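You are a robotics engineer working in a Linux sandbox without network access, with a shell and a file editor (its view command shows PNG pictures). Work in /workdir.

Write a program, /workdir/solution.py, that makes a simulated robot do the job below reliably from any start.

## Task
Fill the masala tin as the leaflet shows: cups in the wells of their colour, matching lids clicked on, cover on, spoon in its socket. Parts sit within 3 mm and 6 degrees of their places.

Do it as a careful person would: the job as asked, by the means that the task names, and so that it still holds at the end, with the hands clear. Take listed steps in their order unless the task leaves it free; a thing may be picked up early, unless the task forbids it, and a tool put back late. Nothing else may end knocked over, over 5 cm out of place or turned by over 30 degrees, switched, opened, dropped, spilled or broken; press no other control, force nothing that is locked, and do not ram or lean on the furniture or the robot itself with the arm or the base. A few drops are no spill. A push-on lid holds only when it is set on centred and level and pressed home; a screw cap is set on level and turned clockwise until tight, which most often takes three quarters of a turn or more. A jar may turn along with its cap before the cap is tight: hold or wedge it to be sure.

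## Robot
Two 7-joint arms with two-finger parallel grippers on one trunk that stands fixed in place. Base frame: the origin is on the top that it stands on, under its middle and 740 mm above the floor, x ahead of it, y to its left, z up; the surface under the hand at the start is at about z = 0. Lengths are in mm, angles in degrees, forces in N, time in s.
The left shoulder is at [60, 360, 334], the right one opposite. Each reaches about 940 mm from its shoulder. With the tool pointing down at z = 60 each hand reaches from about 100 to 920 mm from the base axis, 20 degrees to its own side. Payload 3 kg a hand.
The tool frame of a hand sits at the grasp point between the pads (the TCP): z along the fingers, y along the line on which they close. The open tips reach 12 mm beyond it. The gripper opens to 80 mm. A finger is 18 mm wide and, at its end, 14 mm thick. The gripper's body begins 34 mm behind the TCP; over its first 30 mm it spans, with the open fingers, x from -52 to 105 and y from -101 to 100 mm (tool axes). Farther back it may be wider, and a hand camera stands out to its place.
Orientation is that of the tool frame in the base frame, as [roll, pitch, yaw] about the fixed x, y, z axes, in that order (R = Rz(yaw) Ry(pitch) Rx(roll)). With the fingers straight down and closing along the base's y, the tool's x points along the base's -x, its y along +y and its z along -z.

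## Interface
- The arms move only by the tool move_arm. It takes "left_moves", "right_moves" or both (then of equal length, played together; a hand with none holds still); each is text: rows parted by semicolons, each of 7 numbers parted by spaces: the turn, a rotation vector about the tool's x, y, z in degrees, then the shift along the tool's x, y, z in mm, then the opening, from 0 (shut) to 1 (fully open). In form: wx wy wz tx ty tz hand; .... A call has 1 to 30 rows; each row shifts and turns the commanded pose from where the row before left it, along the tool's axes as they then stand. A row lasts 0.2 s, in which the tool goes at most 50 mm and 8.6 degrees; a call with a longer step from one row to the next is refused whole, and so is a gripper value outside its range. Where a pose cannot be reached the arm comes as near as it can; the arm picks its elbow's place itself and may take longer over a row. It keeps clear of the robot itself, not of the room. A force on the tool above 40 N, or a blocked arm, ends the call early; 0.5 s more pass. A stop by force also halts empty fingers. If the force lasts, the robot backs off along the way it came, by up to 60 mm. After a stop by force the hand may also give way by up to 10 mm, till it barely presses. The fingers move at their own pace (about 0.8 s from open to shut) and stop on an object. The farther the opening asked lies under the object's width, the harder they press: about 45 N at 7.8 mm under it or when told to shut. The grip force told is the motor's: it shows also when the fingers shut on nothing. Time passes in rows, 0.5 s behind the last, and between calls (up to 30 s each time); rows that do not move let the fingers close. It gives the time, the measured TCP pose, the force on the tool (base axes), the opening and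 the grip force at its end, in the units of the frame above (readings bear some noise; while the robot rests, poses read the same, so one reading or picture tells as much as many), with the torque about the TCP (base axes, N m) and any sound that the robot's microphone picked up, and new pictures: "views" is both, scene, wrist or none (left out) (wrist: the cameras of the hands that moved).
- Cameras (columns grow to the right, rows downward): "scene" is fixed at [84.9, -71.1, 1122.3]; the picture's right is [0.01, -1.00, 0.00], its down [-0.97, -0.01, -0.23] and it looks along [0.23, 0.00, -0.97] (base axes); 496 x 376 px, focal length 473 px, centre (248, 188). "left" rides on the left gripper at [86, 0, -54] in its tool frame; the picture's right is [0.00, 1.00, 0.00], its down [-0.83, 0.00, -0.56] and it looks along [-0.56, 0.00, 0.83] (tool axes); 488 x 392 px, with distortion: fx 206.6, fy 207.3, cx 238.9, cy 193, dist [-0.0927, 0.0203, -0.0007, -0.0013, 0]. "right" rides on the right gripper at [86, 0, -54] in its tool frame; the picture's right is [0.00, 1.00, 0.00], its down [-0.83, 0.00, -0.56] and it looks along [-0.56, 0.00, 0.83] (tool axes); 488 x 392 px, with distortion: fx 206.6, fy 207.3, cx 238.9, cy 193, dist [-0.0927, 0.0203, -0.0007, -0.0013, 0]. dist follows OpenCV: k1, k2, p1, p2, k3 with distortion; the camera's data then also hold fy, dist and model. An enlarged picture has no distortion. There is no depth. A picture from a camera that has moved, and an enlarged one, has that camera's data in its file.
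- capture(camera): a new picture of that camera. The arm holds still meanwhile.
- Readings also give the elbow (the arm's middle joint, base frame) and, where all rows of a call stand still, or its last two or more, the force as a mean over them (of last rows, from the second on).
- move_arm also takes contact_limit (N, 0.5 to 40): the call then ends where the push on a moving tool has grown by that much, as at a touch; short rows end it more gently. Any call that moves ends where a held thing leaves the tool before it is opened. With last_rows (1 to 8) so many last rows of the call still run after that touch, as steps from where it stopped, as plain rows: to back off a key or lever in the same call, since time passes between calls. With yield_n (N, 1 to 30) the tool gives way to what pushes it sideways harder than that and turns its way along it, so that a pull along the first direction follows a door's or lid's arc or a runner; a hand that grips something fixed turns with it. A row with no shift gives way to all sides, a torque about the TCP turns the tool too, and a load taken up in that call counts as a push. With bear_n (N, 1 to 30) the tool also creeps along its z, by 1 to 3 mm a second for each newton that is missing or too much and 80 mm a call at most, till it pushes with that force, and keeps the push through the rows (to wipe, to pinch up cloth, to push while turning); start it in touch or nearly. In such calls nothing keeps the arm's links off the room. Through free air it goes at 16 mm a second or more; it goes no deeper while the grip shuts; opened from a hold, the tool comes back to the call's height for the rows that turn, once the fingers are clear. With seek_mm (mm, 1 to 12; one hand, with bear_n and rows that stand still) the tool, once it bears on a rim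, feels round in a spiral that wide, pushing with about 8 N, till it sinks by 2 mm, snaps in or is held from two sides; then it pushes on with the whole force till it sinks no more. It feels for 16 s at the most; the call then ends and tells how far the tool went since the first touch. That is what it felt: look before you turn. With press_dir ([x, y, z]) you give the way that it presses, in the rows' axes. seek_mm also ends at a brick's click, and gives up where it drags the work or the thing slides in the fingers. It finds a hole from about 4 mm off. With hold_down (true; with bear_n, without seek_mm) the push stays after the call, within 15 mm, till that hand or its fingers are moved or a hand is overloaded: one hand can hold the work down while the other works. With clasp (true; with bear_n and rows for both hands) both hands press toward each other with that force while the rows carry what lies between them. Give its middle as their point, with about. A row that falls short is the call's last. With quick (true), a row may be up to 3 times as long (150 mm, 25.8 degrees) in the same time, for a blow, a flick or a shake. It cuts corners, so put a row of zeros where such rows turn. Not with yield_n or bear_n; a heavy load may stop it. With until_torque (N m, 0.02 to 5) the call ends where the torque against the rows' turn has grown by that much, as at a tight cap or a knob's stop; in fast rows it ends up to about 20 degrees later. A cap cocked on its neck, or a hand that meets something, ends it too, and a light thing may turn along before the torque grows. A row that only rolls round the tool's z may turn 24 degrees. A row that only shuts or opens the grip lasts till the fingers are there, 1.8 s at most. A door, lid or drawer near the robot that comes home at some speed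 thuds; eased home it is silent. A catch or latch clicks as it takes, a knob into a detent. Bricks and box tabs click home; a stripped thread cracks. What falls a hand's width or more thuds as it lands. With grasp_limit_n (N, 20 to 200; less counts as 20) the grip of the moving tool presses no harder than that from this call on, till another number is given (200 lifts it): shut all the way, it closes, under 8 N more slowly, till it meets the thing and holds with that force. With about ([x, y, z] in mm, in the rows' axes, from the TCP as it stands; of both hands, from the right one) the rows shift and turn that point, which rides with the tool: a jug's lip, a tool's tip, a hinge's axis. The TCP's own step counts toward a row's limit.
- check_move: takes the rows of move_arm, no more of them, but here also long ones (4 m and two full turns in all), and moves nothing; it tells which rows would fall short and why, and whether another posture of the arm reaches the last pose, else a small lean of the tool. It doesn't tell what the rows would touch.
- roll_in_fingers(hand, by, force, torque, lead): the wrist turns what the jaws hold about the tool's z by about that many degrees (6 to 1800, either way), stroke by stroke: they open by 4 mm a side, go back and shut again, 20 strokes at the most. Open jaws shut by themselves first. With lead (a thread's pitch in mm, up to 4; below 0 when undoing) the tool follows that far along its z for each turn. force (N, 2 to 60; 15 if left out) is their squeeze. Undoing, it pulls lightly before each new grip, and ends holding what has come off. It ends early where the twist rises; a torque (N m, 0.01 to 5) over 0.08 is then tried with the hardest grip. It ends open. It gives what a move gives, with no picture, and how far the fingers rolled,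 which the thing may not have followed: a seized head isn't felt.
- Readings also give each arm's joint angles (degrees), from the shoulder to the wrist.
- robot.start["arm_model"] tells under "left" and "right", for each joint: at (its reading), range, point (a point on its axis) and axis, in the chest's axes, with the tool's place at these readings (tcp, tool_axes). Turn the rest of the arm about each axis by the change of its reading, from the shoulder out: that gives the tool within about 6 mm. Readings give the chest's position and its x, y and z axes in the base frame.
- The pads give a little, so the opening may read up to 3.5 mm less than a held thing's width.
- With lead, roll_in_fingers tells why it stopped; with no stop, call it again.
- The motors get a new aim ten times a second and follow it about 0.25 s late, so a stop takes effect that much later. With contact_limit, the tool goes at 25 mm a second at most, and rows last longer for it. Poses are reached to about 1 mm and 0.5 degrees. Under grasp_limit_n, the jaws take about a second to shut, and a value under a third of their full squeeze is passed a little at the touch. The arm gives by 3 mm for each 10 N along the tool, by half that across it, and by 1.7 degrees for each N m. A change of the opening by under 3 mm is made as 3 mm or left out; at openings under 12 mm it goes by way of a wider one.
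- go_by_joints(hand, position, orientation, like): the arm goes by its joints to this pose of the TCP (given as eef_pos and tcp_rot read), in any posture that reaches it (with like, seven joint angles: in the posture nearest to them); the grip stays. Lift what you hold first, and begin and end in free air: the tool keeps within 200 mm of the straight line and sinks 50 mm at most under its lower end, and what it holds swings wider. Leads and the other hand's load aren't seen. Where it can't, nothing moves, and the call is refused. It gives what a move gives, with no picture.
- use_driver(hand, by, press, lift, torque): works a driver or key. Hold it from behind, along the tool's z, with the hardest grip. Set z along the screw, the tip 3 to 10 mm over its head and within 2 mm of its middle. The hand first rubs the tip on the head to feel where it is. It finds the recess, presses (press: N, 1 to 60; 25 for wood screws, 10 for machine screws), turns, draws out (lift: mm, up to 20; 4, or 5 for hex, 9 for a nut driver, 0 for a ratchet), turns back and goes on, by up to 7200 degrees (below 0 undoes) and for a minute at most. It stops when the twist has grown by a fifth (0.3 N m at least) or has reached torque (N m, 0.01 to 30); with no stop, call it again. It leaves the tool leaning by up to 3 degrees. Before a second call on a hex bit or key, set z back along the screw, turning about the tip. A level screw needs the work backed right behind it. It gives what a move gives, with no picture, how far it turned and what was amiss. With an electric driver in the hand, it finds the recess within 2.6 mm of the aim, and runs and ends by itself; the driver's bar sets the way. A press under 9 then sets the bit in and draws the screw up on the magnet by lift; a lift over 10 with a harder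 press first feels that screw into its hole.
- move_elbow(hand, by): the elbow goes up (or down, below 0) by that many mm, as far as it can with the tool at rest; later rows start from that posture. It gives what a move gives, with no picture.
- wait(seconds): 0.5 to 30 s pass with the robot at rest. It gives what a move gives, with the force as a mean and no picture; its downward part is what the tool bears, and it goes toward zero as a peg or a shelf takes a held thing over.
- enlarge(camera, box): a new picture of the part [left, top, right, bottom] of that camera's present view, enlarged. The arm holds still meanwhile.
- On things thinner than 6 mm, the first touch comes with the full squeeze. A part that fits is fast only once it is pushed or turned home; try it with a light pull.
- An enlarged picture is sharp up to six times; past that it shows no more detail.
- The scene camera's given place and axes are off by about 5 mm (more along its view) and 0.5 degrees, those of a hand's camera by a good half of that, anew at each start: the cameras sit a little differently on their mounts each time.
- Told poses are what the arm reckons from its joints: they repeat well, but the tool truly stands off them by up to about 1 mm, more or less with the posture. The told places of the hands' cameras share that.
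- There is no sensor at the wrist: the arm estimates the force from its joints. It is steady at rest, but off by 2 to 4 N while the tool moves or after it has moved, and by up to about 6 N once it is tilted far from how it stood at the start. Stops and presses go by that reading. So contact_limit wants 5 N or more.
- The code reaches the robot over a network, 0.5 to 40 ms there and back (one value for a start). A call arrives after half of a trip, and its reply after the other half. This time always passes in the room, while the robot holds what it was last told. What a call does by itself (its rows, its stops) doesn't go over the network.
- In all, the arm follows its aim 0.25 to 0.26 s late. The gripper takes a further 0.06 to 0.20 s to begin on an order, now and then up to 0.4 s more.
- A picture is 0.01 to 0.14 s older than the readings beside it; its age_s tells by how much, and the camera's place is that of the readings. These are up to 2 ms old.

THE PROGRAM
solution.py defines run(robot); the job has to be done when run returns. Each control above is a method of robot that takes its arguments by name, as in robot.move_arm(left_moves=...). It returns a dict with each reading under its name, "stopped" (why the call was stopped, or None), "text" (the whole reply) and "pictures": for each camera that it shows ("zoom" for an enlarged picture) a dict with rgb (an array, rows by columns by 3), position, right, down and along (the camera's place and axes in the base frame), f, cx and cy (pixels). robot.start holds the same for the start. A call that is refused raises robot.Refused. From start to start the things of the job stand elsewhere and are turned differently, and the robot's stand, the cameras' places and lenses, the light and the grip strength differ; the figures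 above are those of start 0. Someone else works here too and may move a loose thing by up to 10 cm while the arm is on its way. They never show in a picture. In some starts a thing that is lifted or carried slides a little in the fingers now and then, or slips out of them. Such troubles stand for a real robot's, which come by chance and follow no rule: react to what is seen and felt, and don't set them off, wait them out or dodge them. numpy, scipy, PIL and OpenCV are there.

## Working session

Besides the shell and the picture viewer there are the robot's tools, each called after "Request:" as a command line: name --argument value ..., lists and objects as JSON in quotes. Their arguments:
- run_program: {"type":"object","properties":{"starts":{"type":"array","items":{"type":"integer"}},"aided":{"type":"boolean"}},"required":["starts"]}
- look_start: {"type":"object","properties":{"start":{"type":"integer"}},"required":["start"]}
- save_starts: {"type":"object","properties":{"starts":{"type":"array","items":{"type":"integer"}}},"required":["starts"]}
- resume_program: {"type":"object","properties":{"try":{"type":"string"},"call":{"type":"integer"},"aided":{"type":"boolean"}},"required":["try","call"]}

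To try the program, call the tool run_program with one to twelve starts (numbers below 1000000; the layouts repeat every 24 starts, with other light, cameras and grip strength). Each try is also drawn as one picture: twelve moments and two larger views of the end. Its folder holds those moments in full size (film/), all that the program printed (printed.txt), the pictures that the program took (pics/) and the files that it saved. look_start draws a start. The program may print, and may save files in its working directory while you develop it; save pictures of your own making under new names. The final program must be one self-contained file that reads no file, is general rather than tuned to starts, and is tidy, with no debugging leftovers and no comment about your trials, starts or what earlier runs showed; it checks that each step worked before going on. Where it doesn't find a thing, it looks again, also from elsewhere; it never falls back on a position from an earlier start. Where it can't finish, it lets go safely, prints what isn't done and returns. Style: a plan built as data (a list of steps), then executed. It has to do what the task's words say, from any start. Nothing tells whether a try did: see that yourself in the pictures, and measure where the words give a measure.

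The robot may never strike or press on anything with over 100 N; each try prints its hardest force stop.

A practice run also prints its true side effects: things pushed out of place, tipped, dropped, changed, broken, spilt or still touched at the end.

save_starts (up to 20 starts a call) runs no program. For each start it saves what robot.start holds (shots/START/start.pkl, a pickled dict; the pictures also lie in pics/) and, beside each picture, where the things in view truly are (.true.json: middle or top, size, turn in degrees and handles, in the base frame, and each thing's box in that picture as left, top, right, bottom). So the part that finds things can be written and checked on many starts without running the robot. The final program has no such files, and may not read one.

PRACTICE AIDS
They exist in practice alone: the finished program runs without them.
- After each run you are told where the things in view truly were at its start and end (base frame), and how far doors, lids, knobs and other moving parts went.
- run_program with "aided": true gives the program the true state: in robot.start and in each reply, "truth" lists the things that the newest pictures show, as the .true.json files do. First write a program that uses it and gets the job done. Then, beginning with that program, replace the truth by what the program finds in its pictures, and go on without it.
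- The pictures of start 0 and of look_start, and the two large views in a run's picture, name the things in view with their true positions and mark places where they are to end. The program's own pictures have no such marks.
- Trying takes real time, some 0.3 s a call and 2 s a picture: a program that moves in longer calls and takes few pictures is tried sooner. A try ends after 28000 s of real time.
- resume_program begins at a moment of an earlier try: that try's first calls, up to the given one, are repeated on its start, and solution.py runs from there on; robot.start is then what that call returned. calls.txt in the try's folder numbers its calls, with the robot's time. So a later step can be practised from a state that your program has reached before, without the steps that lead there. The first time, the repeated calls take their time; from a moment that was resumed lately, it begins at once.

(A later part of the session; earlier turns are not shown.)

Request:
run_program --starts '[26,27,28,31,32,33,34,35]' --aided true

```text
start 26: the program ran to its end; ended at 644 s after 490 calls; force stops 0; side effects: none; picture: runs/025_start26/film.png
truly, at the start (base frame, mm): masala tin base middle [306.0, -226.0, 18.0], turned -83.0 degrees; masala cup middle [405.0, 168.0, 21.0], turned -110.0 degrees; turmeric cup middle [365.0, 5.0, 21.0], turned 81.0 degrees; chilli cup middle [364.0, 253.0, 21.0], turned -16.0 degrees; fennel cup middle [510.0, -64.0, 21.0], turned -177.0 degrees; mustard cup middle [125.0, 12.0, 21.0], turned 179.0 degrees; cumin cup middle [454.0, 27.0, 21.0], turned -38.0 degrees; coriander cup middle [540.0, 87.0, 21.0], turned -60.0 degrees; masala tin cover middle [427.0, -556.0, 43.0], turned 177.0 degrees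; spice spoon middle [512.0, -195.0, 6.0], turned -153.0 degrees; masala lid middle [493.0, -330.0, 12.0], turned 115.0 degrees; turmeric lid middle [189.0, 168.0, 12.0], turned -117.0 degrees; chilli lid middle [225.0, -29.0, 12.0], turned 51.0 degrees; mustard lid middle [224.0, 282.0, 12.0], turned -139.0 degrees; cumin lid middle [232.0, -555.0, 12.0], turned 8.0 degrees; coriander lid middle [211.0, 78.0, 12.0], turned -124.0 degrees
truly, at the end (base frame, mm): masala tin base middle [307.0, -226.0, 18.0], turned -83.0 degrees; masala cup middle [306.0, -212.0, 25.0], turned -103.0 degrees; turmeric cup middle [374.0, -204.0, 25.0], turned 12.0 degrees; chilli cup middle [346.0, -266.0, 25.0], turned -10.0 degrees; fennel cup middle [278.0, -274.0, 25.0], turned 173.0 degrees; mustard cup middle [236.0, -219.0, 25.0], turned 141.0 degrees; cumin cup middle [264.0, -157.0, 25.0], turned 12.0 degrees; coriander cup middle [333.0, -149.0, 25.0], turned -83.0 degrees; masala tin cover middle [306.0, -212.0, 59.0], turned 153.0 degrees; spice spoon middle [321.0, -342.0, 57.0], turned -83.0 degrees; masala lid middle [306.0, -212.0, 52.0], turned 122.0 degrees; turmeric lid middle [374.0, -204.0, 52.0], turned -111.0 degrees; chilli lid middle [346.0, -266.0, 52.0], turned 58.0 degrees; fennel lid middle [278.0, -274.0, 52.0], turned -35.0 degrees; mustard lid middle [236.0, -219.0, 52.0], turned -117.0 degrees; cumin lid middle [264.0, -157.0, 52.0], turned 44.0 degrees
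The masala tin is filled and closed.

start 27: the program ran to its end; ended at 258 s after 186 calls; force stops 5, the hardest at 50 N; side effects: md cup chilli is still touched; picture: runs/025_start27/film.png
truly, at the start (base frame, mm): masala tin base middle [350.0, 95.0, 18.0], turned -90.0 degrees; masala cup middle [623.0, 402.0, 21.0], turned -160.0 degrees; turmeric cup middle [436.0, 506.0, 21.0], turned -39.0 degrees; chilli cup middle [293.0, 424.0, 21.0], turned -97.0 degrees; fennel cup middle [298.0, 350.0, 21.0], turned -95.0 degrees; mustard cup middle [198.0, 453.0, 21.0], turned 89.0 degrees; cumin cup middle [509.0, 301.0, 21.0], turned 45.0 degrees; coriander cup middle [539.0, 406.0, 21.0], turned -65.0 degrees; masala tin cover middle [475.0, -179.0, 43.0], turned 5.0 degrees; spice spoon middle [510.0, 118.0, 6.0], turned -156.0 degrees; masala lid middle [119.0, 106.0, 12.0], turned 167.0 degrees; turmeric lid middle [398.0, 334.0, 12.0], turned -29.0 degrees; chilli lid middle [169.0, 255.0, 12.0], turned -132.0 degrees; fennel lid middle [197.0, -236.0, 12.0], turned 151.0 degrees; mustard lid middle [351.0, 496.0, 12.0], turned 83.0 degrees; cumin lid middle [221.0, -134.0, 12.0], turned 65.0 degrees
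truly, at the end (base frame, mm): masala tin base middle [350.0, 95.0, 18.0], turned -90.0 degrees; masala cup middle [350.0, 109.0, 25.0], turned -161.0 degrees; chilli cup middle [206.0, -19.0, 21.0], turned 178.0 degrees; fennel cup middle [315.0, 49.0, 25.0], turned -95.0 degrees; mustard cup middle [198.0, 453.0, 21.0], turned 89.0 degrees; masala tin cover middle [475.0, -179.0, 43.0], turned 5.0 degrees; spice spoon middle [531.0, 24.0, 6.0], turned -162.0 degrees; masala lid middle [119.0, 106.0, 12.0], turned 167.0 degrees; chilli lid middle [169.0, 255.0, 12.0], turned -132.0 degrees; fennel lid middle [197.0, -236.0, 12.0], turned 151.0 degrees; cumin lid middle [221.0, -134.0, 12.0], turned 65.0 degrees
chilli cup into its well: the chilli cup sits badly in the fingers
chilli cup into its well: the chilli cup didn't come to rest on the table
chilli cup into its well: the left arm was held up: stopped in row 3 (left hand): the force on the tool passed its limit at 40 N (the readings are from after the stop); the commanded pose is now the measured one
chilli cup into its well: the left arm was held up: stopped in row 3 (left hand): the force on the tool passed its limit at 50 N (the readings are from after the stop); the commanded pose is now the measured one
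chilli cup into its well: the left arm was held up: stopped in row 3 (left hand): the force on the tool passed its limit at 40 N (the readings are from after the stop); the commanded pose is now the measured one
chilli cup into its well: the chilli cup didn't come to rest on the table
chilli cup into its well: the left arm was held up: stopped in row 3 (left hand): the force on the tool passed its limit at 40 N (the readings are from after the stop); the commanded pose is now the measured one
chilli cup into its well: the left arm was held up: stopped in row 3 (left hand): the force on the tool passed its limit at 40 N (the readings are from after the stop); the commanded pose is now the measured one
hands clear: the chilli cup didn't come to rest on the table
hands clear: the chilli cup didn't come to rest on the table
hands clear: the chilli cup didn't come to rest on the table
hands clear: the chilli cup didn't come to rest on the table
hands clear: the chilli cup didn't come to rest on the table
hands clear: the chilli cup didn't come to rest on the table
hands clear: the chilli cup didn't come to rest on the table
hands clear: the chilli cup didn't come to rest on the table
Not done: chilli cup into its well; turmeric cup into its well; coriander cup into its well; cumin cup into its well; mustard cup into its well; fennel lid onto its cup; chilli lid onto its cup; turmeric lid onto its cup; masala lid onto its cup; coriander lid onto its cup; cumin lid onto its cup; mustard lid onto its cup; cover onto the tin; spoon into its socket; hands clear

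start 28: the program ran to its end; ended at 534 s after 394 calls; force stops 0; side effects: none; picture: runs/025_start28/film.png
truly, at the start (base frame, mm): masala tin base middle [350.0, -204.0, 18.0], turned -90.0 degrees; masala cup middle [437.0, 122.0, 21.0], turned 1.0 degrees; turmeric cup middle [498.0, 42.0, 21.0], turned 102.0 degrees; chilli cup middle [605.0, 217.0, 21.0], turned -16.0 degrees; fennel cup middle [127.0, -2.0, 21.0], turned 116.0 degrees; mustard cup middle [259.0, 7.0, 21.0], turned -3.0 degrees; cumin cup middle [400.0, 25.0, 21.0], turned 146.0 degrees; coriander cup middle [225.0, 149.0, 21.0], turned 11.0 degrees; masala tin cover middle [443.0, -527.0, 43.0], turned 89.0 degrees; spice spoon middle [517.0, -196.0, 6.0], turned -166.0 degrees; masala lid middle [202.0, -443.0, 12.0], turned -77.0 degrees; turmeric lid middle [485.0, 227.0, 12.0], turned 40.0 degrees; chilli lid middle [328.0, 263.0, 12.0], turned 86.0 degrees; fennel lid middle [202.0, -595.0, 12.0], turned -35.0 degrees; mustard lid middle [525.0, -63.0, 12.0], turned -160.0 degrees; cumin lid middle [127.0, -228.0, 12.0], turned -38.0 degrees
truly, at the end (base frame, mm): masala tin base middle [350.0, -205.0, 18.0], turned -90.0 degrees; masala cup middle [351.0, -191.0, 25.0], turned 6.0 degrees; turmeric cup middle [420.0, -190.0, 25.0], turned -168.0 degrees; chilli cup middle [385.0, -249.0, 25.0], turned -1.0 degrees; fennel cup middle [316.0, -250.0, 25.0], turned 116.0 degrees; mustard cup middle [281.0, -190.0, 25.0], turned -78.0 degrees; cumin cup middle [316.0, -130.0, 25.0], turned -169.0 degrees; coriander cup middle [385.0, -131.0, 25.0], turned -35.0 degrees; masala tin cover middle [443.0, -527.0, 43.0], turned 89.0 degrees; spice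 spoon middle [326.0, 108.0, 6.0], turned -117.0 degrees; masala lid middle [351.0, -191.0, 52.0], turned -76.0 degrees; turmeric lid middle [420.0, -190.0, 52.0], turned 55.0 degrees; chilli lid middle [385.0, -249.0, 52.0], turned 86.0 degrees; fennel lid middle [316.0, -250.0, 52.0], turned -64.0 degrees; mustard lid middle [525.0, -63.0, 12.0], turned -160.0 degrees; cumin lid middle [410.0, -5.0, 12.0], turned -40.0 degrees
turmeric lid onto its cup: the left arm was held up: out of reach
cumin lid onto its cup: no clear way for the left arm
cumin lid onto its cup: no clear way for the left arm
cumin lid onto its cup: no clear way for the left arm
cumin lid onto its cup: no clear way for the left arm
cumin lid onto its cup: no clear way for the left arm
cumin lid onto its cup: no clear way for the left arm
cumin lid onto its cup: no clear way for the left arm
cumin lid onto its cup: no clear way for the left arm
hands clear: no clear way for the left arm
hands clear: no clear way for the left arm
hands clear: no clear way for the left arm
hands clear: no clear way for the left arm
hands clear: no clear way for the left arm
hands clear: no clear way for the left arm
hands clear: no clear way for the left arm
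hands clear: no clear way for the left arm
Not done: cumin lid onto its cup; mustard lid onto its cup; cover onto the tin; spoon into its socket; hands clear

start 31: the program ran to its end; ended at 94 s after 37 calls; force stops 0; side effects: none; picture: runs/025_start31/film.png
truly, at the start (base frame, mm): masala tin base middle [250.0, -93.0, 18.0], turned -176.0 degrees; masala cup middle [377.0, 81.0, 21.0], turned -110.0 degrees; turmeric cup middle [516.0, 133.0, 21.0], turned -78.0 degrees; chilli cup middle [123.0, 210.0, 21.0], turned 134.0 degrees; fennel cup middle [228.0, 314.0, 21.0], turned -160.0 degrees; mustard cup middle [455.0, 271.0, 21.0], turned -145.0 degrees; cumin cup middle [547.0, 32.0, 21.0], turned -18.0 degrees; coriander cup middle [363.0, 360.0, 21.0], turned -97.0 degrees; masala tin cover middle [442.0, -370.0, 43.0], turned -167.0 degrees; spice spoon middle [530.0, -85.0, 6.0], turned -159.0 degrees; masala lid middle [257.0, -289.0, 12.0], turned -106.0 degrees; turmeric lid middle [420.0, 172.0, 12.0], turned 46.0 degrees; chilli lid middle [189.0, 116.0, 12.0], turned -60.0 degrees; mustard lid middle [436.0, -44.0, 12.0], turned -112.0 degrees; cumin lid middle [450.0, -166.0, 12.0], turned 30.0 degrees; coriander lid middle [282.0, 127.0, 12.0], turned 4.0 degrees
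truly, at the end (base frame, mm): masala tin base middle [250.0, -93.0, 18.0], turned -176.0 degrees; masala cup middle [377.0, 81.0, 21.0], turned -110.0 degrees; turmeric cup middle [516.0, 133.0, 21.0], turned -78.0 degrees; chilli cup middle [123.0, 210.0, 21.0], turned 134.0 degrees; fennel cup middle [228.0, 314.0, 21.0], turned -160.0 degrees; mustard cup middle [455.0, 271.0, 21.0], turned -145.0 degrees; cumin cup middle [547.0, 32.0, 21.0], turned -18.0 degrees; coriander cup middle [363.0, 360.0, 21.0], turned -97.0 degrees; masala tin cover middle [442.0, -370.0, 43.0], turned -167.0 degrees; spice spoon middle [530.0, -85.0, 6.0], turned -159.0 degrees; masala lid middle [257.0, -289.0, 12.0], turned -106.0 degrees; turmeric lid middle [420.0, 172.0, 12.0], turned 46.0 degrees; chilli lid middle [189.0, 116.0, 12.0], turned -60.0 degrees; fennel lid middle [205.0, -501.0, 12.0], turned 61.0 degrees; mustard lid middle [436.0, -44.0, 12.0], turned -112.0 degrees; cumin lid middle [450.0, -166.0, 12.0], turned 30.0 degrees
lay the spoon ready: no way to take the spoon
lay the spoon ready: no way to take the spoon
lay the spoon ready: no way to take the spoon
lay the spoon ready: no way to take the spoon
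lay the spoon ready: no way to take the spoon
lay the spoon ready: no way to take the spoon
lay the spoon ready: no way to take the spoon
lay the spoon ready: no way to take the spoon
Not done: lay the spoon ready; masala cup into its well; fennel cup into its well; chilli cup into its well; turmeric cup into its well; coriander cup into its well; cumin cup into its well; mustard cup into its well; fennel lid onto its cup; chilli lid onto its cup; turmeric lid onto its cup; masala lid onto its cup; coriander lid onto its cup; cumin lid onto its cup; mustard lid onto its cup; cover onto the tin; spoon into its socket; hands clear

start 32: the program ran to its end; ended at 706 s after 511 calls; force stops 0; side effects: none; picture: runs/025_start32/film.png
truly, at the start (base frame, mm): masala tin base middle [350.0, -204.0, 18.0], turned -90.0 degrees; masala cup middle [364.0, 117.0, 21.0], turned 0.0 degrees; turmeric cup middle [105.0, 115.0, 21.0], turned -7.0 degrees; chilli cup middle [542.0, 140.0, 21.0], turned 61.0 degrees; fennel cup middle [565.0, -74.0, 21.0], turned 135.0 degrees; mustard cup middle [403.0, 285.0, 21.0], turned 32.0 degrees; cumin cup middle [267.0, -5.0, 21.0], turned 130.0 degrees; coriander cup middle [445.0, 162.0, 21.0], turned -176.0 degrees; masala tin cover middle [462.0, -564.0, 43.0], turned 69.0 degrees; spice spoon middle [549.0, -248.0, 6.0], turned 175.0 degrees; masala lid middle [123.0, -187.0, 12.0], turned -120.0 degrees; turmeric lid middle [198.0, 197.0, 12.0], turned 106.0 degrees; chilli lid middle [117.0, -89.0, 12.0], turned 19.0 degrees; fennel lid middle [257.0, -410.0, 12.0], turned 9.0 degrees; mustard lid middle [409.0, -9.0, 12.0], turned -157.0 degrees; cumin lid middle [235.0, -552.0, 12.0],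 turned 104.0 degrees
truly, at the end (base frame, mm): masala tin base middle [347.0, -202.0, 18.0], turned -89.0 degrees; masala cup middle [347.0, -188.0, 25.0], turned 2.0 degrees; turmeric cup middle [417.0, -186.0, 25.0], turned 53.0 degrees; chilli cup middle [384.0, -247.0, 25.0], turned 92.0 degrees; fennel cup middle [314.0, -248.0, 25.0], turned 138.0 degrees; mustard cup middle [279.0, -189.0, 25.0], turned 93.0 degrees; cumin cup middle [312.0, -129.0, 25.0], turned 158.0 degrees; coriander cup middle [380.0, -126.0, 25.0], turned 158.0 degrees; masala tin cover middle [348.0, -188.0, 59.0], turned 70.0 degrees; spice spoon middle [351.0, -319.0, 57.0], turned -87.0 degrees; masala lid middle [347.0, -188.0, 52.0], turned -105.0 degrees; turmeric lid middle [417.0, -186.0, 52.0], turned 109.0 degrees; chilli lid middle [384.0, -247.0, 52.0], turned 23.0 degrees; fennel lid middle [314.0, -248.0, 52.0], turned -64.0 degrees; mustard lid middle [279.0, -189.0, 52.0], turned -156.0 degrees; cumin lid middle [312.0, -129.0, 52.0], turned -136.0 degrees
fennel lid onto its cup: the left arm was held up: out of reach
fennel lid onto its cup: the left arm was held up: out of reach
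fennel lid onto its cup: the left arm was held up: out of reach
fennel lid onto its cup: the left arm was held up: out of reach
fennel lid onto its cup: the left arm was held up: out of reach
fennel lid onto its cup: the left arm was held up: out of reach
The masala tin is filled and closed.

start 33: the program ran to its end; ended at 690 s after 511 calls; force stops 0; side effects: none; picture: runs/025_start33/film.png
truly, at the start (base frame, mm): masala tin base middle [355.0, -235.0, 18.0], turned -90.0 degrees; masala cup middle [518.0, 1.0, 21.0], turned -86.0 degrees; turmeric cup middle [165.0, -161.0, 21.0], turned -84.0 degrees; chilli cup middle [439.0, 146.0, 21.0], turned 135.0 degrees; fennel cup middle [409.0, -28.0, 21.0], turned -62.0 degrees; mustard cup middle [105.0, 216.0, 21.0], turned -101.0 degrees; cumin cup middle [603.0, 149.0, 21.0], turned 177.0 degrees; coriander cup middle [299.0, 246.0, 21.0], turned -87.0 degrees; masala tin cover middle [478.0, -559.0, 43.0], turned 169.0 degrees; spice spoon middle [510.0, -247.0, 6.0], turned -163.0 degrees; turmeric lid middle [482.0, 235.0, 12.0], turned -117.0 degrees; chilli lid middle [260.0, 119.0, 12.0], turned 136.0 degrees; mustard lid middle [286.0, -16.0, 12.0], turned -31.0 degrees; cumin lid middle [87.0, -171.0, 12.0], turned -113.0 degrees; coriander lid middle [115.0, -50.0, 12.0], turned 120.0 degrees; leaflet middle [707.0, -191.0, 133.0], turned -91.0 degrees
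truly, at the end (base frame, mm): masala tin base middle [352.0, -238.0, 18.0], turned -89.0 degrees; masala cup middle [352.0, -224.0, 25.0], turned -85.0 degrees; turmeric cup middle [421.0, -223.0, 25.0], turned -128.0 degrees; chilli cup middle [386.0, -282.0, 25.0], turned 164.0 degrees; fennel cup middle [319.0, -283.0, 25.0], turned -76.0 degrees; mustard cup middle [284.0, -224.0, 25.0], turned -10.0 degrees; cumin cup middle [316.0, -163.0, 25.0], turned -166.0 degrees; coriander cup middle [385.0, -162.0, 25.0], turned -148.0 degrees; masala tin cover middle [353.0, -223.0, 59.0], turned 170.0 degrees; spice spoon middle [353.0, -355.0, 57.0], turned -88.0 degrees; masala lid middle [352.0, -224.0, 52.0], turned 176.0 degrees; turmeric lid middle [421.0, -223.0, 52.0], turned -117.0 degrees; chilli lid middle [386.0, -282.0, 52.0], turned 136.0 degrees; fennel lid middle [319.0, -283.0, 52.0], turned -56.0 degrees; mustard lid middle [284.0, -224.0, 52.0], turned -29.0 degrees; cumin lid middle [316.0, -163.0, 52.0], turned -142.0 degrees
fennel lid onto its cup: the left arm was held up: out of reach
The masala tin is filled and closed.

start 34: the program ran to its end; ended at 710 s after 524 calls; force stops 0; side effects: md spoon is still touched; picture: runs/025_start34/film.png
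truly, at the start (base frame, mm): masala tin base middle [367.0, -202.0, 18.0], turned -91.0 degrees; masala cup middle [459.0, 0.0, 21.0], turned 149.0 degrees; turmeric cup middle [174.0, -149.0, 21.0], turned -90.0 degrees; chilli cup middle [301.0, -12.0, 21.0], turned 154.0 degrees; fennel cup middle [135.0, 81.0, 21.0], turned 10.0 degrees; mustard cup middle [450.0, 109.0, 21.0], turned -158.0 degrees; cumin cup middle [338.0, 78.0, 21.0], turned -62.0 degrees; coriander cup middle [249.0, 130.0, 21.0], turned 19.0 degrees; masala tin cover middle [465.0, -556.0, 43.0], turned -94.0 degrees; spice spoon middle [526.0, -131.0, 6.0], turned -145.0 degrees; masala lid middle [152.0, -534.0, 12.0], turned 94.0 degrees; turmeric lid middle [437.0, 230.0, 12.0], turned -114.0 degrees; chilli lid middle [122.0, -248.0, 12.0], turned 173.0 degrees; fennel lid middle [219.0, -637.0, 12.0], turned -51.0 degrees; mustard lid middle [225.0, 218.0, 12.0], turned 159.0 degrees; cumin lid middle [417.0, -387.0, 12.0], turned 4.0 degrees
truly, at the end (base frame, mm): masala tin base middle [367.0, -202.0, 18.0], turned -91.0 degrees; masala cup middle [368.0, -187.0, 25.0], turned 147.0 degrees; turmeric cup middle [437.0, -190.0, 25.0], turned -140.0 degrees; chilli cup middle [400.0, -249.0, 25.0], turned -176.0 degrees; fennel cup middle [332.0, -246.0, 25.0], turned 24.0 degrees; mustard cup middle [299.0, -187.0, 25.0], turned -84.0 degrees; cumin cup middle [334.0, -126.0, 25.0], turned -17.0 degrees; coriander cup middle [403.0, -130.0, 25.0], turned -27.0 degrees; masala tin cover middle [367.0, -186.0, 59.0], turned -95.0 degrees; spice spoon middle [364.0, -317.0, 124.0], turned -92.0 degrees; masala lid middle [368.0, -187.0, 52.0], turned 76.0 degrees; turmeric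 lid middle [437.0, -190.0, 52.0], turned -114.0 degrees; chilli lid middle [400.0, -249.0, 52.0], turned 157.0 degrees; fennel lid middle [332.0, -246.0, 52.0], turned -9.0 degrees; mustard lid middle [299.0, -187.0, 52.0], turned 157.0 degrees; cumin lid middle [334.0, -126.0, 52.0], turned 2.0 degrees
spoon into its socket: the left arm was held up: out of reach
spoon into its socket: no way on with the spoon
spoon into its socket: no way on with the spoon
spoon into its socket: no way on with the spoon
spoon into its socket: no way on with the spoon
spoon into its socket: no way on with the spoon
spoon into its socket: no way on with the spoon
spoon into its socket: no way on with the spoon
hands clear: no way on with the spoon
hands clear: no way on with the spoon
hands clear: no way on with the spoon
hands clear: no way on with the spoon
hands clear: no way on with the spoon
hands clear: no way on with the spoon
hands clear: no way on with the spoon
hands clear: no way on with the spoon
Not done: spoon into its socket; hands clear

start 35: the program ran to its end; ended at 627 s after 482 calls; force stops 2, the hardest at 44 N; side effects: none; picture: runs/025_start35/film.png
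truly, at the start (base frame, mm): masala tin base middle [350.0, 95.0, 18.0], turned -90.0 degrees; masala cup middle [278.0, 292.0, 21.0], turned 15.0 degrees; turmeric cup middle [177.0, -3.0, 21.0], turned 161.0 degrees; chilli cup middle [148.0, 566.0, 21.0], turned -31.0 degrees; fennel cup middle [359.0, 365.0, 21.0], turned 57.0 degrees; mustard cup middle [501.0, 361.0, 21.0], turned 157.0 degrees; cumin cup middle [443.0, 449.0, 21.0], turned 60.0 degrees; coriander cup middle [394.0, 270.0, 21.0], turned -168.0 degrees; masala tin cover middle [492.0, -282.0, 43.0], turned 76.0 degrees; spice spoon middle [506.0, 133.0, 6.0], turned -164.0 degrees; masala lid middle [555.0, -1.0, 12.0], turned 134.0 degrees; turmeric lid middle [541.0, 471.0, 12.0], turned -113.0 degrees; chilli lid middle [419.0, 576.0, 12.0], turned -79.0 degrees; fennel lid middle [270.0, -177.0, 12.0], turned -172.0 degrees; mustard lid middle [568.0, 276.0, 12.0], turned -72.0 degrees; cumin lid middle [142.0, -101.0, 12.0], turned 67.0 degrees
truly, at the end (base frame, mm): masala tin base middle [351.0, 93.0, 18.0], turned -91.0 degrees; masala cup middle [351.0, 106.0, 25.0], turned 12.0 degrees; turmeric cup middle [419.0, 106.0, 25.0], turned -119.0 degrees; chilli cup middle [383.0, 47.0, 25.0], turned -78.0 degrees; mustard cup middle [283.0, 108.0, 25.0], turned -159.0 degrees; coriander cup middle [386.0, 165.0, 25.0], turned 147.0 degrees; masala tin cover middle [351.0, 108.0, 59.0], turned 74.0 degrees; spice spoon middle [349.0, -24.0, 57.0], turned -91.0 degrees; masala lid middle [351.0, 106.0, 52.0], turned 133.0 degrees; turmeric lid middle [419.0, 106.0, 52.0], turned -113.0 degrees; chilli lid middle [383.0, 47.0, 52.0], turned -80.0 degrees; fennel lid middle [314.0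, 48.0, 52.0], turned -172.0 degrees; mustard lid middle [283.0, 108.0, 52.0], turned -73.0 degrees
masala cup into its well: the masala cup slipped
The masala tin is filled and closed.
```

```bash
cd /workdir; grep -n -B12 -A6 'out of reach' runs/025_start32/log.txt | cut -c1-330 | head -60; echo ======; grep -n -B6 -A3 'out of reach' runs/025_start34/log.txt | cut -c1-330 | head -30
```

```text
251-      l go_b 261.40 [379.8,-39.8,300.5,359.9,-0.3] F [0.4,0.1,0.7] w 36.20  
252-   refused go_by_joints ed: it found no way there; nothing moved [255.7,-409.6,104.0]
253-      l go_b 263.80 [320.1,-315.9,217.8,263.5,1.4] F [0.1,0.6,1.7] w 36.20  
254-   refused go_by_joints ed: it found no way there; nothing moved [255.7,-409.6,104.0]
255-   refused go_by_joints ed: it found no way there; nothing moved [284.2,-374.9,166.0]
256-      l go_b 264.80 [300.9,-347.7,192.5,249.1,1.3] F [-0.1,0.0,0.5] w 36.20  
257-   refused go_by_joints ed: it found no way there; nothing moved [255.7,-409.6,104.0]
258-   refused go_by_joints ed: it found no way there; nothing moved [268.6,-395.5,136.4]
259-   refused go_by_joints ed: it found no way there; nothing moved [284.2,-374.9,166.0]
260-      l move 267.10 [284.5,-375.0,166.5,235.6,0.8] F [0.8,-0.5,1.5] w 36.20  
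261-   refused go_by_joints ed: it found no way there; nothing moved [255.7,-409.6,104.0]
262-   refused go_by_joints ed: it found no way there; nothing moved [268.6,-395.5,136.4]
263:      l move 267.80 [283.7,-376.3,164.8,234.7,0.7] F [0.7,0.5,1.2] w 36.20  ['left hand out of reach, approached as far as the arm can: row 1 (row 1: the arm would meet the other arm; short by 17.0 mm and 6.0 degrees)']
264:## PRINT 267.80 fennel lid onto its cup: the left arm was held up: out of reach
265-#  take fennel lid left [255.7,-409.6,0.0,0.0,0.0] lean 0.00 turn 0.00 h 180.00 merit 20.73 to [313.9,-248.3,64.0,181.6,0.0]
266-   refused go_by_joints ed: it found no way there; nothing moved [255.7,-409.6,104.0]
267-   refused go_by_joints ed: it found no way there; nothing moved [263.0,-393.9,109.2]
268-   refused go_by_joints ed: it found no way there; nothing moved [271.3,-383.5,129.8]
269-   refused go_by_joints ed: it found no way there; nothing moved [276.8,-379.7,145.7]
270:      l move 269.70 [280.4,-378.6,155.1,230.1,0.6] F [-0.1,-1.1,0.9] w 36.20  ['left hand out of reach, approached as far as the arm can: row 2 (row 2: the arm would meet the other arm; short by 10.0 mm and 4.0 degrees)']
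271:## PRINT 269.70 fennel lid onto its cup: the left arm was held up: out of reach
272-#  take fennel lid left [255.7,-409.6,0.0,0.0,0.0] lean 0.00 turn 0.00 h 150.00 merit 20.25 to [313.9,-248.3,64.0,151.6,0.0]
273-      l go_b 272.80 [557.6,129.4,248.3,284.5,21.7] F [-0.4,1.0,1.4] w 36.20  
274-      l go_b 275.50 [400.6,499.3,300.5,359.9,-0.1] F [0.1,-0.7,0.6] w 36.20  
275-      l go_b 278.20 [547.3,-158.9,237.6,212.0,5.1] F [0.5,-0.9,0.6] w 36.20  
276-   refused go_by_joints ed: it found no way there; nothing moved [255.7,-409.6,104.0]
277-      l go_b 280.30 [367.4,-353.7,156.2,169.5,1.5] F [-0.9,0.2,0.6] w 36.20  
278-   refused go_by_joints ed: it found no way there; nothing moved [255.7,-409.6,104.0]
279:      l move 282.50 [282.4,-395.1,115.9,154.8,0.2] F [0.2,0.1,0.1] w 36.20  ['left hand out of reach, approached as far as the arm can: row 4 (row 4: the arm would meet the other arm; short by 34.0 mm and 5.0 degrees)']
280:## PRINT 282.50 fennel lid onto its cup: the left arm was held up: out of reach
281-#  take fennel lid left [255.7,-409.6,0.0,0.0,0.0] lean 0.00 turn 0.00 h 120.00 merit 20.16 to [313.9,-248.3,64.0,121.6,0.0]
282-   refused go_by_joints ed: it found no way there; nothing moved [255.7,-409.6,104.0]
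283-   refused go_by_joints ed: it found no way there; nothing moved [259.8,-398.3,95.7]
284-   refused go_by_joints ed: it found no way there; nothing moved [268.3,-396.1,102.6]
285:      l move 285.10 [275.0,-396.0,108.3,149.8,-0.2] F [0.5,-0.3,1.2] w 36.20  ['left hand out of reach, approached as far as the arm can: row 2 (row 2: the arm would meet the other arm; short by 9.0 mm and 4.0 degrees)']
286:## PRINT 285.10 fennel lid onto its cup: the left arm was held up: out of reach
287-#  take fennel lid left [255.7,-409.6,0.0,0.0,0.0] lean 0.00 turn 0.00 h 300.00 merit 20.01 to [313.9,-248.3,64.0,301.6,0.0]
288-      l go_b 288.90 [566.8,99.2,247.4,250.3,22.0] F [-0.7,0.2,0.2] w 36.20  
289-      l go_b 290.90 [399.9,499.7,300.3,360.0,-0.1] F [-0.3,0.4,1.6] w 36.20  
290-      l go_b 294.40 [547.2,-156.9,238.5,312.0,0.5] F [0.9,0.0,0.4] w 36.20  
291-   refused go_by_joints ed: it found no way there; nothing moved [255.7,-409.6,104.0]
292-      l go_b 295.80 [366.1,-353.4,155.4,302.7,-0.2] F [1.3,0.0,-0.2] w 36.20  
293-   refused go_by_joints ed: it found no way there; nothing moved [255.7,-409.6,104.0]
294:      l move 297.80 [283.2,-395.6,117.3,300.8,-0.1] F [0.3,-1.1,0.2] w 36.20  ['left hand out of reach, approached as far as the arm can: row 4 (row 4: the arm would meet the other arm; short by 34.0 mm and 1.0 degrees)']
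295:## PRINT 297.80 fennel lid onto its cup: the left arm was held up: out of reach
296-#  take fennel lid left [255.7,-409.6,0.0,0.0,0.0] lean 0.00 turn 0.00 h 30.00 merit 17.68 to [313.9,-248.3,64.0,1.6,0.0]
297-      l go_b 302.00 [380.2,-40.6,299.9,360.1,0.1] F [0.4,-0.7,0.7] w 36.20  
298-   refused go_by_joints ed: it found no way there; nothing moved [255.7,-409.6,104.0]
299-      l go_b 304.00 [325.2,-305.4,223.9,370.7,-2.2] F [0.2,-0.3,-0.4] w 36.20  
300-   refused go_by_joints ed: it found no way there; nothing moved [255.7,-409.6,104.0]
301-   refused go_by_joints ed: it found no way there; nothing moved [275.7,-387.4,149.3]
302-   refused go_by_joints ed: it found no way there; nothing moved [299.9,-352.1,189.2]
303-      l move 305.50 [300.4,-351.8,189.2,376.3,-1.7] F [0.0,-0.9,0.7] w 36.20  
304-   refused go_by_joints ed: it found no way there; nothing moved [255.7,-409.6,104.0]
305-   refused go_by_joints ed: it found no way there; nothing moved [275.7,-387.4,149.3]
306:      l move 308.10 [280.9,-381.3,156.4,381.4,-0.8] F [0.1,-0.3,1.3] w 36.20  ['left hand out of reach, approached as far as the arm can: row 2 (row 2: the arm would meet the other arm; short by 10.0 mm and 1.0 degrees)']
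307:## PRINT 308.10 fennel lid onto its cup: the left arm was held up: out of reach
308-#  take fennel lid left [255.7,-409.6,0.0,0.0,0.0] lean 15 turn 0 h 30.00 merit 42.50 to [322.1,57.9,24.8,-45.0,15.0]
309-      l go_b 313.00 [545.5,108.9,235.6,378.9,-10.8] F [-0.3,0.0,0.1] w 36.20  
310-      l go_b 315.80 [400.0,500.0,300.3,420.0,0.1] F [-0.8,-0.2,0.0] w 36.20  
======
662-      l move 707.90 [363.7,-322.3,190.4,268.7,9.3] F [-1.6,-0.7,-0.9] w 21.60  
663-      pic 131
664-      pic 132
665-    in hand [0.42, 0.5] [0.5,-1.1,0.5,0.0,0.3] err [-0.9 -5.6 -0.5] tilt 15.0 yaw -92.0
666-    confirm tin True 0.65 0.00 by [-1.5,0.8,0.0,0.6] err [-0.3  1.9  0. ] tilt 0
667-      l move 709.80 [364.1,-327.1,156.6,268.8,8.3] F [-0.5,-8.2,31.3] w 22.00  
668:## PRINT 709.80 spoon into its socket: the left arm was held up: out of reach
669-## PRINT 709.80 spoon into its socket: no way on with the spoon
670-## PRINT 709.80 spoon into its socket: no way on with the spoon
671-## PRINT 709.80 spoon into its socket: no way on with the spoon
```

```bash
cd /workdir; grep -n -B8 -A6 'out of reach' runs/025_start28/log.txt | cut -c1-330 | head -30; echo; grep -n -B12 -m1 'no clear way' runs/025_start28/log.txt | cut -c1-330; echo =====; grep -n -B22 -A22 -m1 'sits badly' runs/025_start27/log.txt | cut -c1-260
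```

```text
368-      l move 384.30 [417.4,-187.9,101.3,300.4,-0.1] F [-0.5,-0.4,-1.9] w 13.60  
369-      pic 77
370-      pic 78
371-    in hand [0.61, 0.61] [-0.8,0.1,0.7,0.0,-0.1] err [-1.1 -0.4  0.8] tilt 0
372-    confirm tin True 0.73 0.00 by [0.7,-1.8,0.0,-0.4] err [-0.4 -0.1  0. ] tilt 0
373-      l move 385.70 [419.8,-189.4,83.4,300.4,-0.2] F [0.8,-2.2,-1.8] w 13.60  
374-      l move 386.60 [419.8,-188.9,75.3,300.4,-0.2] F [-1.6,-2.2,-0.8] w 13.60  
375-      l move 388.30 [419.6,-190.1,64.6,300.4,-0.3] F [-1.4,0.7,3.5] w 13.60 {'contact_limit': 8.0} 
376:## PRINT 388.30 turmeric lid onto its cup: the left arm was held up: out of reach
377-      l move 390.60 [410.1,-1.8,95.5,315.0,0.1] F [-1.7,-2.2,-2.0] w 13.60  
378-      l move 391.90 [409.8,-2.9,35.9,315.0,0.1] F [-0.4,-1.5,-1.4] w 13.60  
379-      l move 393.80 [410.2,-2.8,22.9,315.0,0.1] F [-1.2,-1.7,-1.5] w 13.60 {'contact_limit': 6} ["stopped in row 7 (left hand): the force on the tool changed by as much as was asked; the commanded pose now lies on the row's line, as far along as the tool got"]
380-      l move 394.70 [410.1,-2.8,22.9,315.0,0.1] F [-1.0,-1.9,-1.6] w 23.50  
381-      l move 396.30 [409.7,-2.5,103.8,315.0,0.0] F [-0.6,-2.5,-0.6] w 23.50  
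382-#  take turmeric lid right [409.8,-3.3,0.0,315.0,0.0] lean 0.00 turn 0.00 h 450.00 merit 40.00 to [418.6,-190.6,64.0,450.0,0.0]

502-      l move 521.60 [127.1,-205.5,50.7,270.0,-30.3] F [-1.6,-1.1,-1.0] w 36.50 {'contact_limit': 8.0} 
503-      pic 102
504-    confirm cumin lid True 0.55 0.24 by [-0.1,-0.1,0.0,0.0] err [-0.2  1.1  0. ] tilt 0
505-      l move 523.50 [126.5,-221.1,24.9,270.0,-30.4] F [-0.7,-1.4,-1.8] w 36.50 {'contact_limit': 8.0} 
506-      l move 524.60 [126.4,-221.0,24.9,270.0,-30.4] F [-0.8,-1.4,-2.4] w 13.30  
507-      l move 525.90 [127.0,-220.3,101.4,270.0,-30.3] F [-0.1,-0.4,-1.6] w 13.30  
508-      l move 528.40 [410.2,2.7,100.2,270.0,-30.2] F [-0.9,-1.2,-2.8] w 13.30  
509-      l move 529.80 [410.5,2.4,39.2,269.9,-30.2] F [-0.4,-1.1,-2.5] w 13.30  
510-      l move 531.80 [409.5,1.9,25.1,269.9,-30.2] F [-0.5,-1.4,-1.8] w 13.30 {'contact_limit': 6} ["stopped in row 7 (left hand): the force on the tool changed by as much as was asked; the commanded pose now lies on the row's line, as far along as the tool got"]
511-      l move 532.70 [409.5,1.9,25.2,269.9,-30.2] F [-0.5,-1.4,-1.9] w 22.30  
512-      l move 534.00 [409.6,2.9,104.5,270.0,-30.1] F [1.0,-1.6,-3.7] w 22.30  
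513-#  take cumin lid right [409.5,-3.9,0.0,269.9,0.0] lean 0.00 turn 0.00 h 449.95 merit 40.00 to [315.7,-131.5,64.0,450.1,0.0]
514:## PRINT 534.00 cumin lid onto its cup: no clear way for the left arm
=====
166-      l move 186.70 [565.4,519.1,91.8,405.2,30.0] F [-0.1,0.0,0.7] w 48.40  
167-      l move 187.80 [564.3,518.9,49.8,405.1,30.0] F [0.1,1.4,-0.5] w 48.40  
168-      l move 190.00 [564.8,519.4,33.5,405.1,29.9] F [-0.1,3.2,2.2] w 48.40 {'contact_limit': 6} ["stopped in row 8 (left hand): the force on the tool changed by as much as was asked; the commanded pose now lies on the row's line, as far along as the tool g
169-      l move 191.10 [564.7,519.4,33.5,405.1,29.9] F [-0.1,3.0,2.1] w 57.40  
170-      l move 192.40 [564.5,518.5,103.8,405.2,29.9] F [-0.9,2.0,2.1] w 57.40  
171-#  take chilli cup left [560.6,515.2,0.0,44.9,0.0] lean 0.00 turn 0.00 h 329.85 merit 49.52 to [384.9,49.0,36.0,314.8,0.0]
172-      l move 193.60 [564.7,518.7,103.8,405.1,29.9] F [-0.7,2.0,2.2] w 64.50  
173-      l go_b 195.80 [560.3,514.7,108.4,329.9,-0.2] F [-0.7,0.0,0.8] w 64.50  
174-      pic 35
175-      pic 36
176-    confirm chilli cup True 0.84 0.22 by [-0.4,-0.1,0.0,0.0] err [-0.8  0.1  0. ] tilt 0
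177-    confirm coriander cup True 0.86 0.26 by [1.0,-1.7,0.0,0.0] err [-0.2 -1.   0. ] tilt 0
178-      l move 196.70 [560.1,515.9,107.9,329.6,0.2] F [0.0,0.6,1.0] w 64.50  
179-      l move 199.10 [559.7,515.9,61.9,329.6,0.2] F [-1.3,1.4,2.4] w 64.50 {'contact_limit': 8.0} 
180-      pic 37
181-    confirm chilli cup True 0.80 0.26 by [0.6,-0.8,0.0,0.0] err [-0.3 -0.7  0. ] tilt 0
182-      l move 200.80 [561.1,515.4,31.9,329.6,0.2] F [0.2,0.9,1.4] w 64.50 {'contact_limit': 8.0} 
183-      l move 202.50 [561.0,515.4,31.9,329.6,0.2] F [0.3,1.0,1.4] w 48.60  
184-      l move 203.60 [560.1,515.0,89.5,329.6,0.3] F [0.6,1.3,0.2] w 48.60  
185-      l move 207.20 [385.4,49.8,91.4,315.0,0.1] F [-0.2,2.0,0.1] w 46.90  
186-      pic 38
187-      pic 39
188:## PRINT 207.20 chilli cup into its well: the chilli cup sits badly in the fingers
189-      l move 212.00 [290.3,-54.9,91.4,224.9,0.0] F [0.2,0.0,0.3] w 46.90  
190-      l move 213.10 [290.4,-55.6,50.6,224.9,0.1] F [-2.1,0.0,5.5] w 46.90  
191-      l move 214.30 [290.4,-55.3,49.0,224.9,0.0] F [-1.2,0.3,1.6] w 46.90 {'contact_limit': 6} ["stopped in row 3 (left hand): the force on the tool changed by as much as was asked; the commanded pose now lies on the row's line, as far along as the tool go
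192-## PRINT 214.30 chilli cup into its well: the chilli cup didn't come to rest on the table
193-      l move 215.80 [200.9,-24.8,90.6,224.9,0.0] F [-0.4,-0.3,2.0] w 46.90  
194-      l move 217.30 [200.1,-24.3,48.4,224.9,0.0] F [0.0,0.0,1.0] w 46.90  ['stopped in row 3 (left hand): the force on the tool passed its limit at 40 N (the readings are from after the stop); the commanded pose is now the measured one']
195-## PRINT 217.30 chilli cup into its well: the left arm was held up: stopped in row 3 (left hand): the force on the tool passed its limit at 40 N (the readings are from after the stop); the commanded pose is now the measured one
196-      l move 218.80 [290.0,-55.9,89.8,224.9,0.0] F [-1.4,0.7,0.8] w 46.90  
197-      l move 220.40 [290.1,-56.2,48.3,224.9,0.1] F [0.1,1.2,1.9] w 46.90  ['stopped in row 3 (left hand): the force on the tool passed its limit at 50 N (the readings are from after the stop); the commanded pose is now the measured one']
198-## PRINT 220.40 chilli cup into its well: the left arm was held up: stopped in row 3 (left hand): the force on the tool passed its limit at 50 N (the readings are from after the stop); the commanded pose is now the measured one
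199-      l move 222.00 [199.5,-25.5,89.9,224.8,0.1] F [-1.3,1.2,2.2] w 46.90  
200-      l move 223.40 [200.1,-25.4,48.0,224.9,0.0] F [0.1,2.0,3.6] w 46.90  ['stopped in row 3 (left hand): the force on the tool passed its limit at 40 N (the readings are from after the stop); the commanded pose is now the measured one']
201-## PRINT 223.40 chilli cup into its well: the left arm was held up: stopped in row 3 (left hand): the force on the tool passed its limit at 40 N (the readings are from after the stop); the commanded pose is now the measured one
202-      l move 224.60 [200.5,-25.8,90.1,224.9,0.0] F [0.0,-0.1,-0.3] w 46.90  
203-      l move 225.70 [200.1,-26.1,48.2,224.8,0.0] F [-0.3,-0.2,3.5] w 46.90  
204-      l move 226.60 [200.1,-25.9,48.2,224.9,0.0] F [-1.5,0.7,3.1] w 46.90 {'contact_limit': 6} ["stopped in row 2 (left hand): the force on the tool changed by as much as was asked; the commanded pose now lies on the row's line, as far along as the tool go
205-## PRINT 226.60 chilli cup into its well: the chilli cup didn't come to rest on the table
206-      l move 227.80 [200.7,-26.1,90.1,224.9,0.0] F [-1.4,0.4,0.9] w 46.90  
207-      l move 229.20 [200.1,-25.4,48.2,224.8,0.0] F [-0.9,-0.3,2.0] w 46.90  ['stopped in row 3 (left hand): the force on the tool passed its limit at 40 N (the readings are from after the stop); the commanded pose is now the measured one']
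208-## PRINT 229.20 chilli cup into its well: the left arm was held up: stopped in row 3 (left hand): the force on the tool passed its limit at 40 N (the readings are from after the stop); the commanded pose is now the measured one
209-      l move 230.40 [200.5,-25.8,90.0,224.9,0.0] F [-0.3,-1.0,0.3] w 46.90  
210-      l move 231.80 [200.7,-26.2,48.2,224.9,0.0] F [-0.3,0.7,0.0] w 46.60  ['stopped in row 3 (left hand): the force on the tool passed its limit at 40 N (the readings are from after the stop); the commanded pose is now the measured one']
```

```bash
cd /workdir; grep -n -B6 -A3 'passed its limit' runs/025_start35/log.txt | cut -c1-230 | head -40; grep -n -B8 -A14 'slipped' runs/025_start35/log.txt | cut -c1-260; grep -h '^##' runs/025_start{26,33,34,35}/log.txt | cut -c1-150 | uniq -c; sed -n 630,668p runs/025_start34/log.txt | cut -c1-200
```

```text
281-    confirm turmeric lid True 0.91 0.08 by [-1.0,-1.6,0.0,0.0] err [-0.5  0.5  0. ] tilt 0
282-      l move 306.90 [441.3,448.8,109.0,330.1,-0.0] F [-0.4,0.4,-0.8] w 64.20  
283-      l move 309.20 [441.0,449.3,62.7,330.0,0.0] F [0.3,0.4,-0.2] w 64.20 {'contact_limit': 8.0} 
284-      pic 61
285-    confirm cumin cup True 0.76 0.18 by [0.8,-0.3,0.0,0.0] err [-0.8 -0.1  0. ] tilt 0
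286-      l move 311.00 [441.6,448.4,32.2,330.0,0.0] F [-0.4,0.7,-0.2] w 64.20 {'contact_limit': 8.0} 
287:      l move 311.90 [441.5,448.5,32.3,330.1,-0.0] F [-2.2,0.0,-0.7] w 49.20  ['stopped in row 1 (left hand): the force on the tool passed its limit at 40 N (the readings are from after the stop); the commanded pose is now the 
288-      l move 313.60 [440.9,448.8,90.1,330.1,-0.1] F [1.0,1.1,-1.5] w 48.80  
289-      l move 315.70 [316.2,167.3,90.0,329.0,0.1] F [0.7,1.7,-2.1] w 48.80  
290-      pic 62
--
488-      pic 102
489-    in hand [0.64, 0.52] [-0.6,-1.0,1.0,0.0,-0.2] err ?
490-    confirm tin True 0.68 0.00 by [-0.9,-0.1,0.0,-0.1] err [-1.2 -0.1  0. ] tilt 0
491-      l move 490.00 [386.2,166.5,83.0,343.8,-0.1] F [0.0,0.5,-1.0] w 13.60  
492-      l move 490.70 [386.0,166.5,74.3,343.8,-0.1] F [-0.5,1.0,-0.3] w 13.60  
493-      l move 492.40 [385.8,166.4,65.6,343.8,-0.1] F [-0.9,0.3,0.4] w 13.60 {'contact_limit': 8.0} ["stopped in row 6 (left hand): the force on the tool changed by as much as was asked; the commanded pose now lies on the row's 
494:      l move 493.50 [386.1,166.3,62.6,343.8,-0.1] F [-0.2,0.5,-0.6] w 13.20 {'bear_n': 28} ['heard: snap', 'stopped in row 4 (left hand): the force on the tool passed its limit at 44 N (the readings are from after the stop); t
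495-#  lower True dz -0.86 dxy [-0.8,-0.3] snap True
496-      l move 494.90 [386.1,166.3,62.6,343.8,-0.2] F [-0.3,0.5,-1.1] w 22.40  
497-      l move 496.10 [385.2,165.8,103.7,343.8,-0.2] F [-0.6,0.8,-0.8] w 22.40  
74-    confirm fennel cup True 0.74 0.22 by [0.3,-4.4,0.0,0.0] err [ 1.1 -1.9  0. ] tilt 0
75-      r move 108.40 [278.8,293.2,108.7,494.9,-0.5] F [-1.5,0.1,0.1] w 64.00  
76-      r move 110.70 [278.9,292.8,62.2,494.9,-0.5] F [-0.9,-1.6,0.9] w 64.00 {'contact_limit': 8.0} 
77-      pic 19
78-    confirm masala cup True 0.81 0.24 by [-0.3,0.4,0.0,0.0] err [-0.6  1.1  0. ] tilt 0
79-      r move 112.50 [278.6,293.6,32.3,494.9,-0.5] F [-1.7,-1.4,0.6] w 64.00 {'contact_limit': 8.0} 
80-      r move 114.10 [278.6,293.6,32.1,494.9,-0.5] F [-1.5,-1.1,0.7] w 49.20  
81-      r move 115.50 [279.1,292.3,90.0,495.0,-0.5] F [-1.4,-2.3,-0.3] w 23.80  ['stopped in row 3 (right hand): the held thing left the tool; the commanded pose is now the measured one']
82:## PRINT 115.50 masala cup into its well: the masala cup slipped
83-      r move 116.80 [278.8,291.8,149.9,494.9,-0.5] F [-1.0,-0.1,-0.4] w 0.00  
84-      r go_b 119.50 [575.7,-230.2,456.5,402.2,6.8] F [-1.2,-0.1,-0.6] w 0.00  
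85-      r go_b 122.10 [341.0,-499.8,599.9,335.1,0.0] F [-1.3,-0.3,0.4] w 0.00  
86-      l move 123.40 [340.1,500.3,600.1,384.9,0.2] F [1.2,0.5,0.8] w 80.00  
87-      l go_b 125.70 [409.9,129.8,340.0,360.1,0.2] F [0.6,1.5,-1.4] w 80.00  
88-      pic 20
89-      l go_b 127.20 [409.7,130.2,340.0,359.9,34.1] F [-1.4,2.0,-2.2] w 80.00  
90-      pic 21
91-      l go_b 129.30 [409.8,480.5,340.4,360.0,33.8] F [-1.8,3.8,0.2] w 80.00  
92-      pic 22
93-      l go_b 131.00 [339.8,499.9,600.7,385.1,0.0] F [0.3,0.5,-1.1] w 80.00  
94-      r move 133.10 [339.5,-499.8,599.7,335.1,0.0] F [-0.8,-0.5,0.1] w 80.00  
95-      r go_b 135.40 [410.3,-130.0,339.4,359.9,-0.1] F [-1.2,-2.0,0.1] w 80.00  
96-      pic 23
      1 ## PRINT 643.90 The masala tin is filled and closed.
      1 ## PRINT 354.40 fennel lid onto its cup: the left arm was held up: out of reach
      1 ## PRINT 690.20 The masala tin is filled and closed.
      1 ## SLID in hand [0.59, 0.72] [-0.3,-4.4,2.5,0.0,-9.6] err [ 0.4 -2.   2.9] tilt 1.0 yaw -91.0
      1 ## PRINT 709.80 spoon into its socket: the left arm was held up: out of reach
      7 ## PRINT 709.80 spoon into its socket: no way on with the spoon
      8 ## PRINT 709.80 hands clear: no way on with the spoon
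      1 ## PRINT 709.80 Not done: spoon into its socket; hands clear
      1 ## PRINT 115.50 masala cup into its well: the masala cup slipped
      1 ## SLID in hand [0.31, 0.75] [-1.1,-0.4,-5.9,0.0,0.3] err [-0.6 -0.3  0.8] tilt 1
      1 ## SLID in hand [0.44, 0.63] [-1.0,-2.2,-6.8,0.0,-4.6] err [-1.  -1.8  0.5] tilt 1
      1 ## PRINT 627.30 The masala tin is filled and closed.
      r move 645.20 [562.1,211.8,104.6,-45.2,0.1] F [-0.6,0.2,-0.2] w 46.20  
      r move 648.10 [562.0,211.6,44.0,-45.2,0.1] F [1.0,-0.3,0.8] w 46.20 {'contact_limit': 8.0} 
      pic 124
    confirm spoon True 0.73 0.10 by [1.2,-1.2,0.0,0.2] err [ 2.7 -1.5  0. ] tilt 90.0 yaw -117.0
      r move 649.90 [563.0,210.9,14.1,-45.2,0.1] F [0.6,1.4,0.2] w 46.20 {'contact_limit': 8.0} 
      r move 651.20 [563.0,210.9,14.1,-45.2,0.1] F [0.8,1.4,0.2] w 10.60  
      r move 652.30 [561.6,211.7,77.8,-45.2,0.1] F [0.4,1.5,-0.4] w 10.60  
      r move 658.30 [449.4,-25.3,207.1,89.8,-44.8] F [0.7,4.0,0.6] w 10.60  
      pic 125
      pic 126
      l move 660.20 [339.6,500.2,599.6,385.0,-0.2] F [-1.6,-0.3,-0.7] w 53.20  
      l go_b 662.60 [449.6,69.2,289.5,449.8,45.3] F [-0.7,0.1,-0.4] w 53.20  
      pic 127
      pic 128
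    in hand [0.64, 0.63] [-0.7,-1.7,-1.0,0.0,-0.6] err [-0.2 -0.8  1. ] tilt 45.0 yaw 90.0
      l move 666.80 [448.8,13.5,236.3,449.6,44.6] F [-1.0,0.6,-1.0] w 53.20 {'contact_limit': 8.0} 
      l move 668.40 [449.2,13.2,236.4,449.8,44.3] F [-0.3,-0.3,-1.6] w 21.30  
      r move 669.50 [449.6,-25.4,206.8,89.8,-44.7] F [0.4,4.1,1.0] w 45.50  
      r move 671.50 [449.3,-117.3,299.1,89.8,-44.7] F [0.3,3.1,0.9] w 45.50  
      r go_b 673.60 [459.2,-389.6,123.9,35.8,27.1] F [0.9,2.4,2.5] w 45.50  
      r go_b 676.10 [339.9,-499.9,600.5,-24.7,-0.2] F [2.7,1.7,0.0] w 45.50  
      l move 682.70 [372.5,-287.1,193.4,285.5,4.0] F [-0.9,-0.1,0.4] w 21.30  
      l move 684.00 [364.6,-318.0,189.3,268.6,-0.2] F [-1.3,0.2,-0.9] w 21.30  
      pic 129
      pic 130
## SLID in hand [0.59, 0.72] [-0.3,-4.4,2.5,0.0,-9.6] err [ 0.4 -2.   2.9] tilt 1.0 yaw -91.0
    confirm tin True 0.79 0.00 by [-0.0,0.8,0.0,-0.4] err [1.2 1.2 0. ] tilt 0
      l move 686.00 [363.9,-321.4,134.5,268.7,9.5] F [-0.4,-1.0,1.0] w 21.30  
      l move 686.70 [364.0,-321.2,126.5,268.6,9.6] F [-1.7,-1.4,1.0] w 21.30  
      l move 687.90 [364.3,-322.2,126.4,268.6,9.6] F [-2.8,-0.4,1.8] w 21.30 {'contact_limit': 8.0} ["stopped in row 4 (left hand): the force on the tool changed by as much as was asked; the commanded
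      l move 705.60 [358.7,-327.3,115.5,268.6,10.2] F [-1.9,0.2,0.6] w 21.60 {'bear_n': 12, 'seek_mm': 5} ['the left tool went since the first touch: [-5.6, -4.4, -10.9]', 'stopped in row 2 (left hand
#  lower False dz 23.59 dxy [-5.5,-5.1] snap False
      l move 707.90 [363.7,-322.3,190.4,268.7,9.3] F [-1.6,-0.7,-0.9] w 21.60  
      pic 131
      pic 132
    in hand [0.42, 0.5] [0.5,-1.1,0.5,0.0,0.3] err [-0.9 -5.6 -0.5] tilt 15.0 yaw -92.0
    confirm tin True 0.65 0.00 by [-1.5,0.8,0.0,0.6] err [-0.3  1.9  0. ] tilt 0
      l move 709.80 [364.1,-327.1,156.6,268.8,8.3] F [-0.5,-8.2,31.3] w 22.00  
## PRINT 709.80 spoon into its socket: the left arm was held up: out of reach
```

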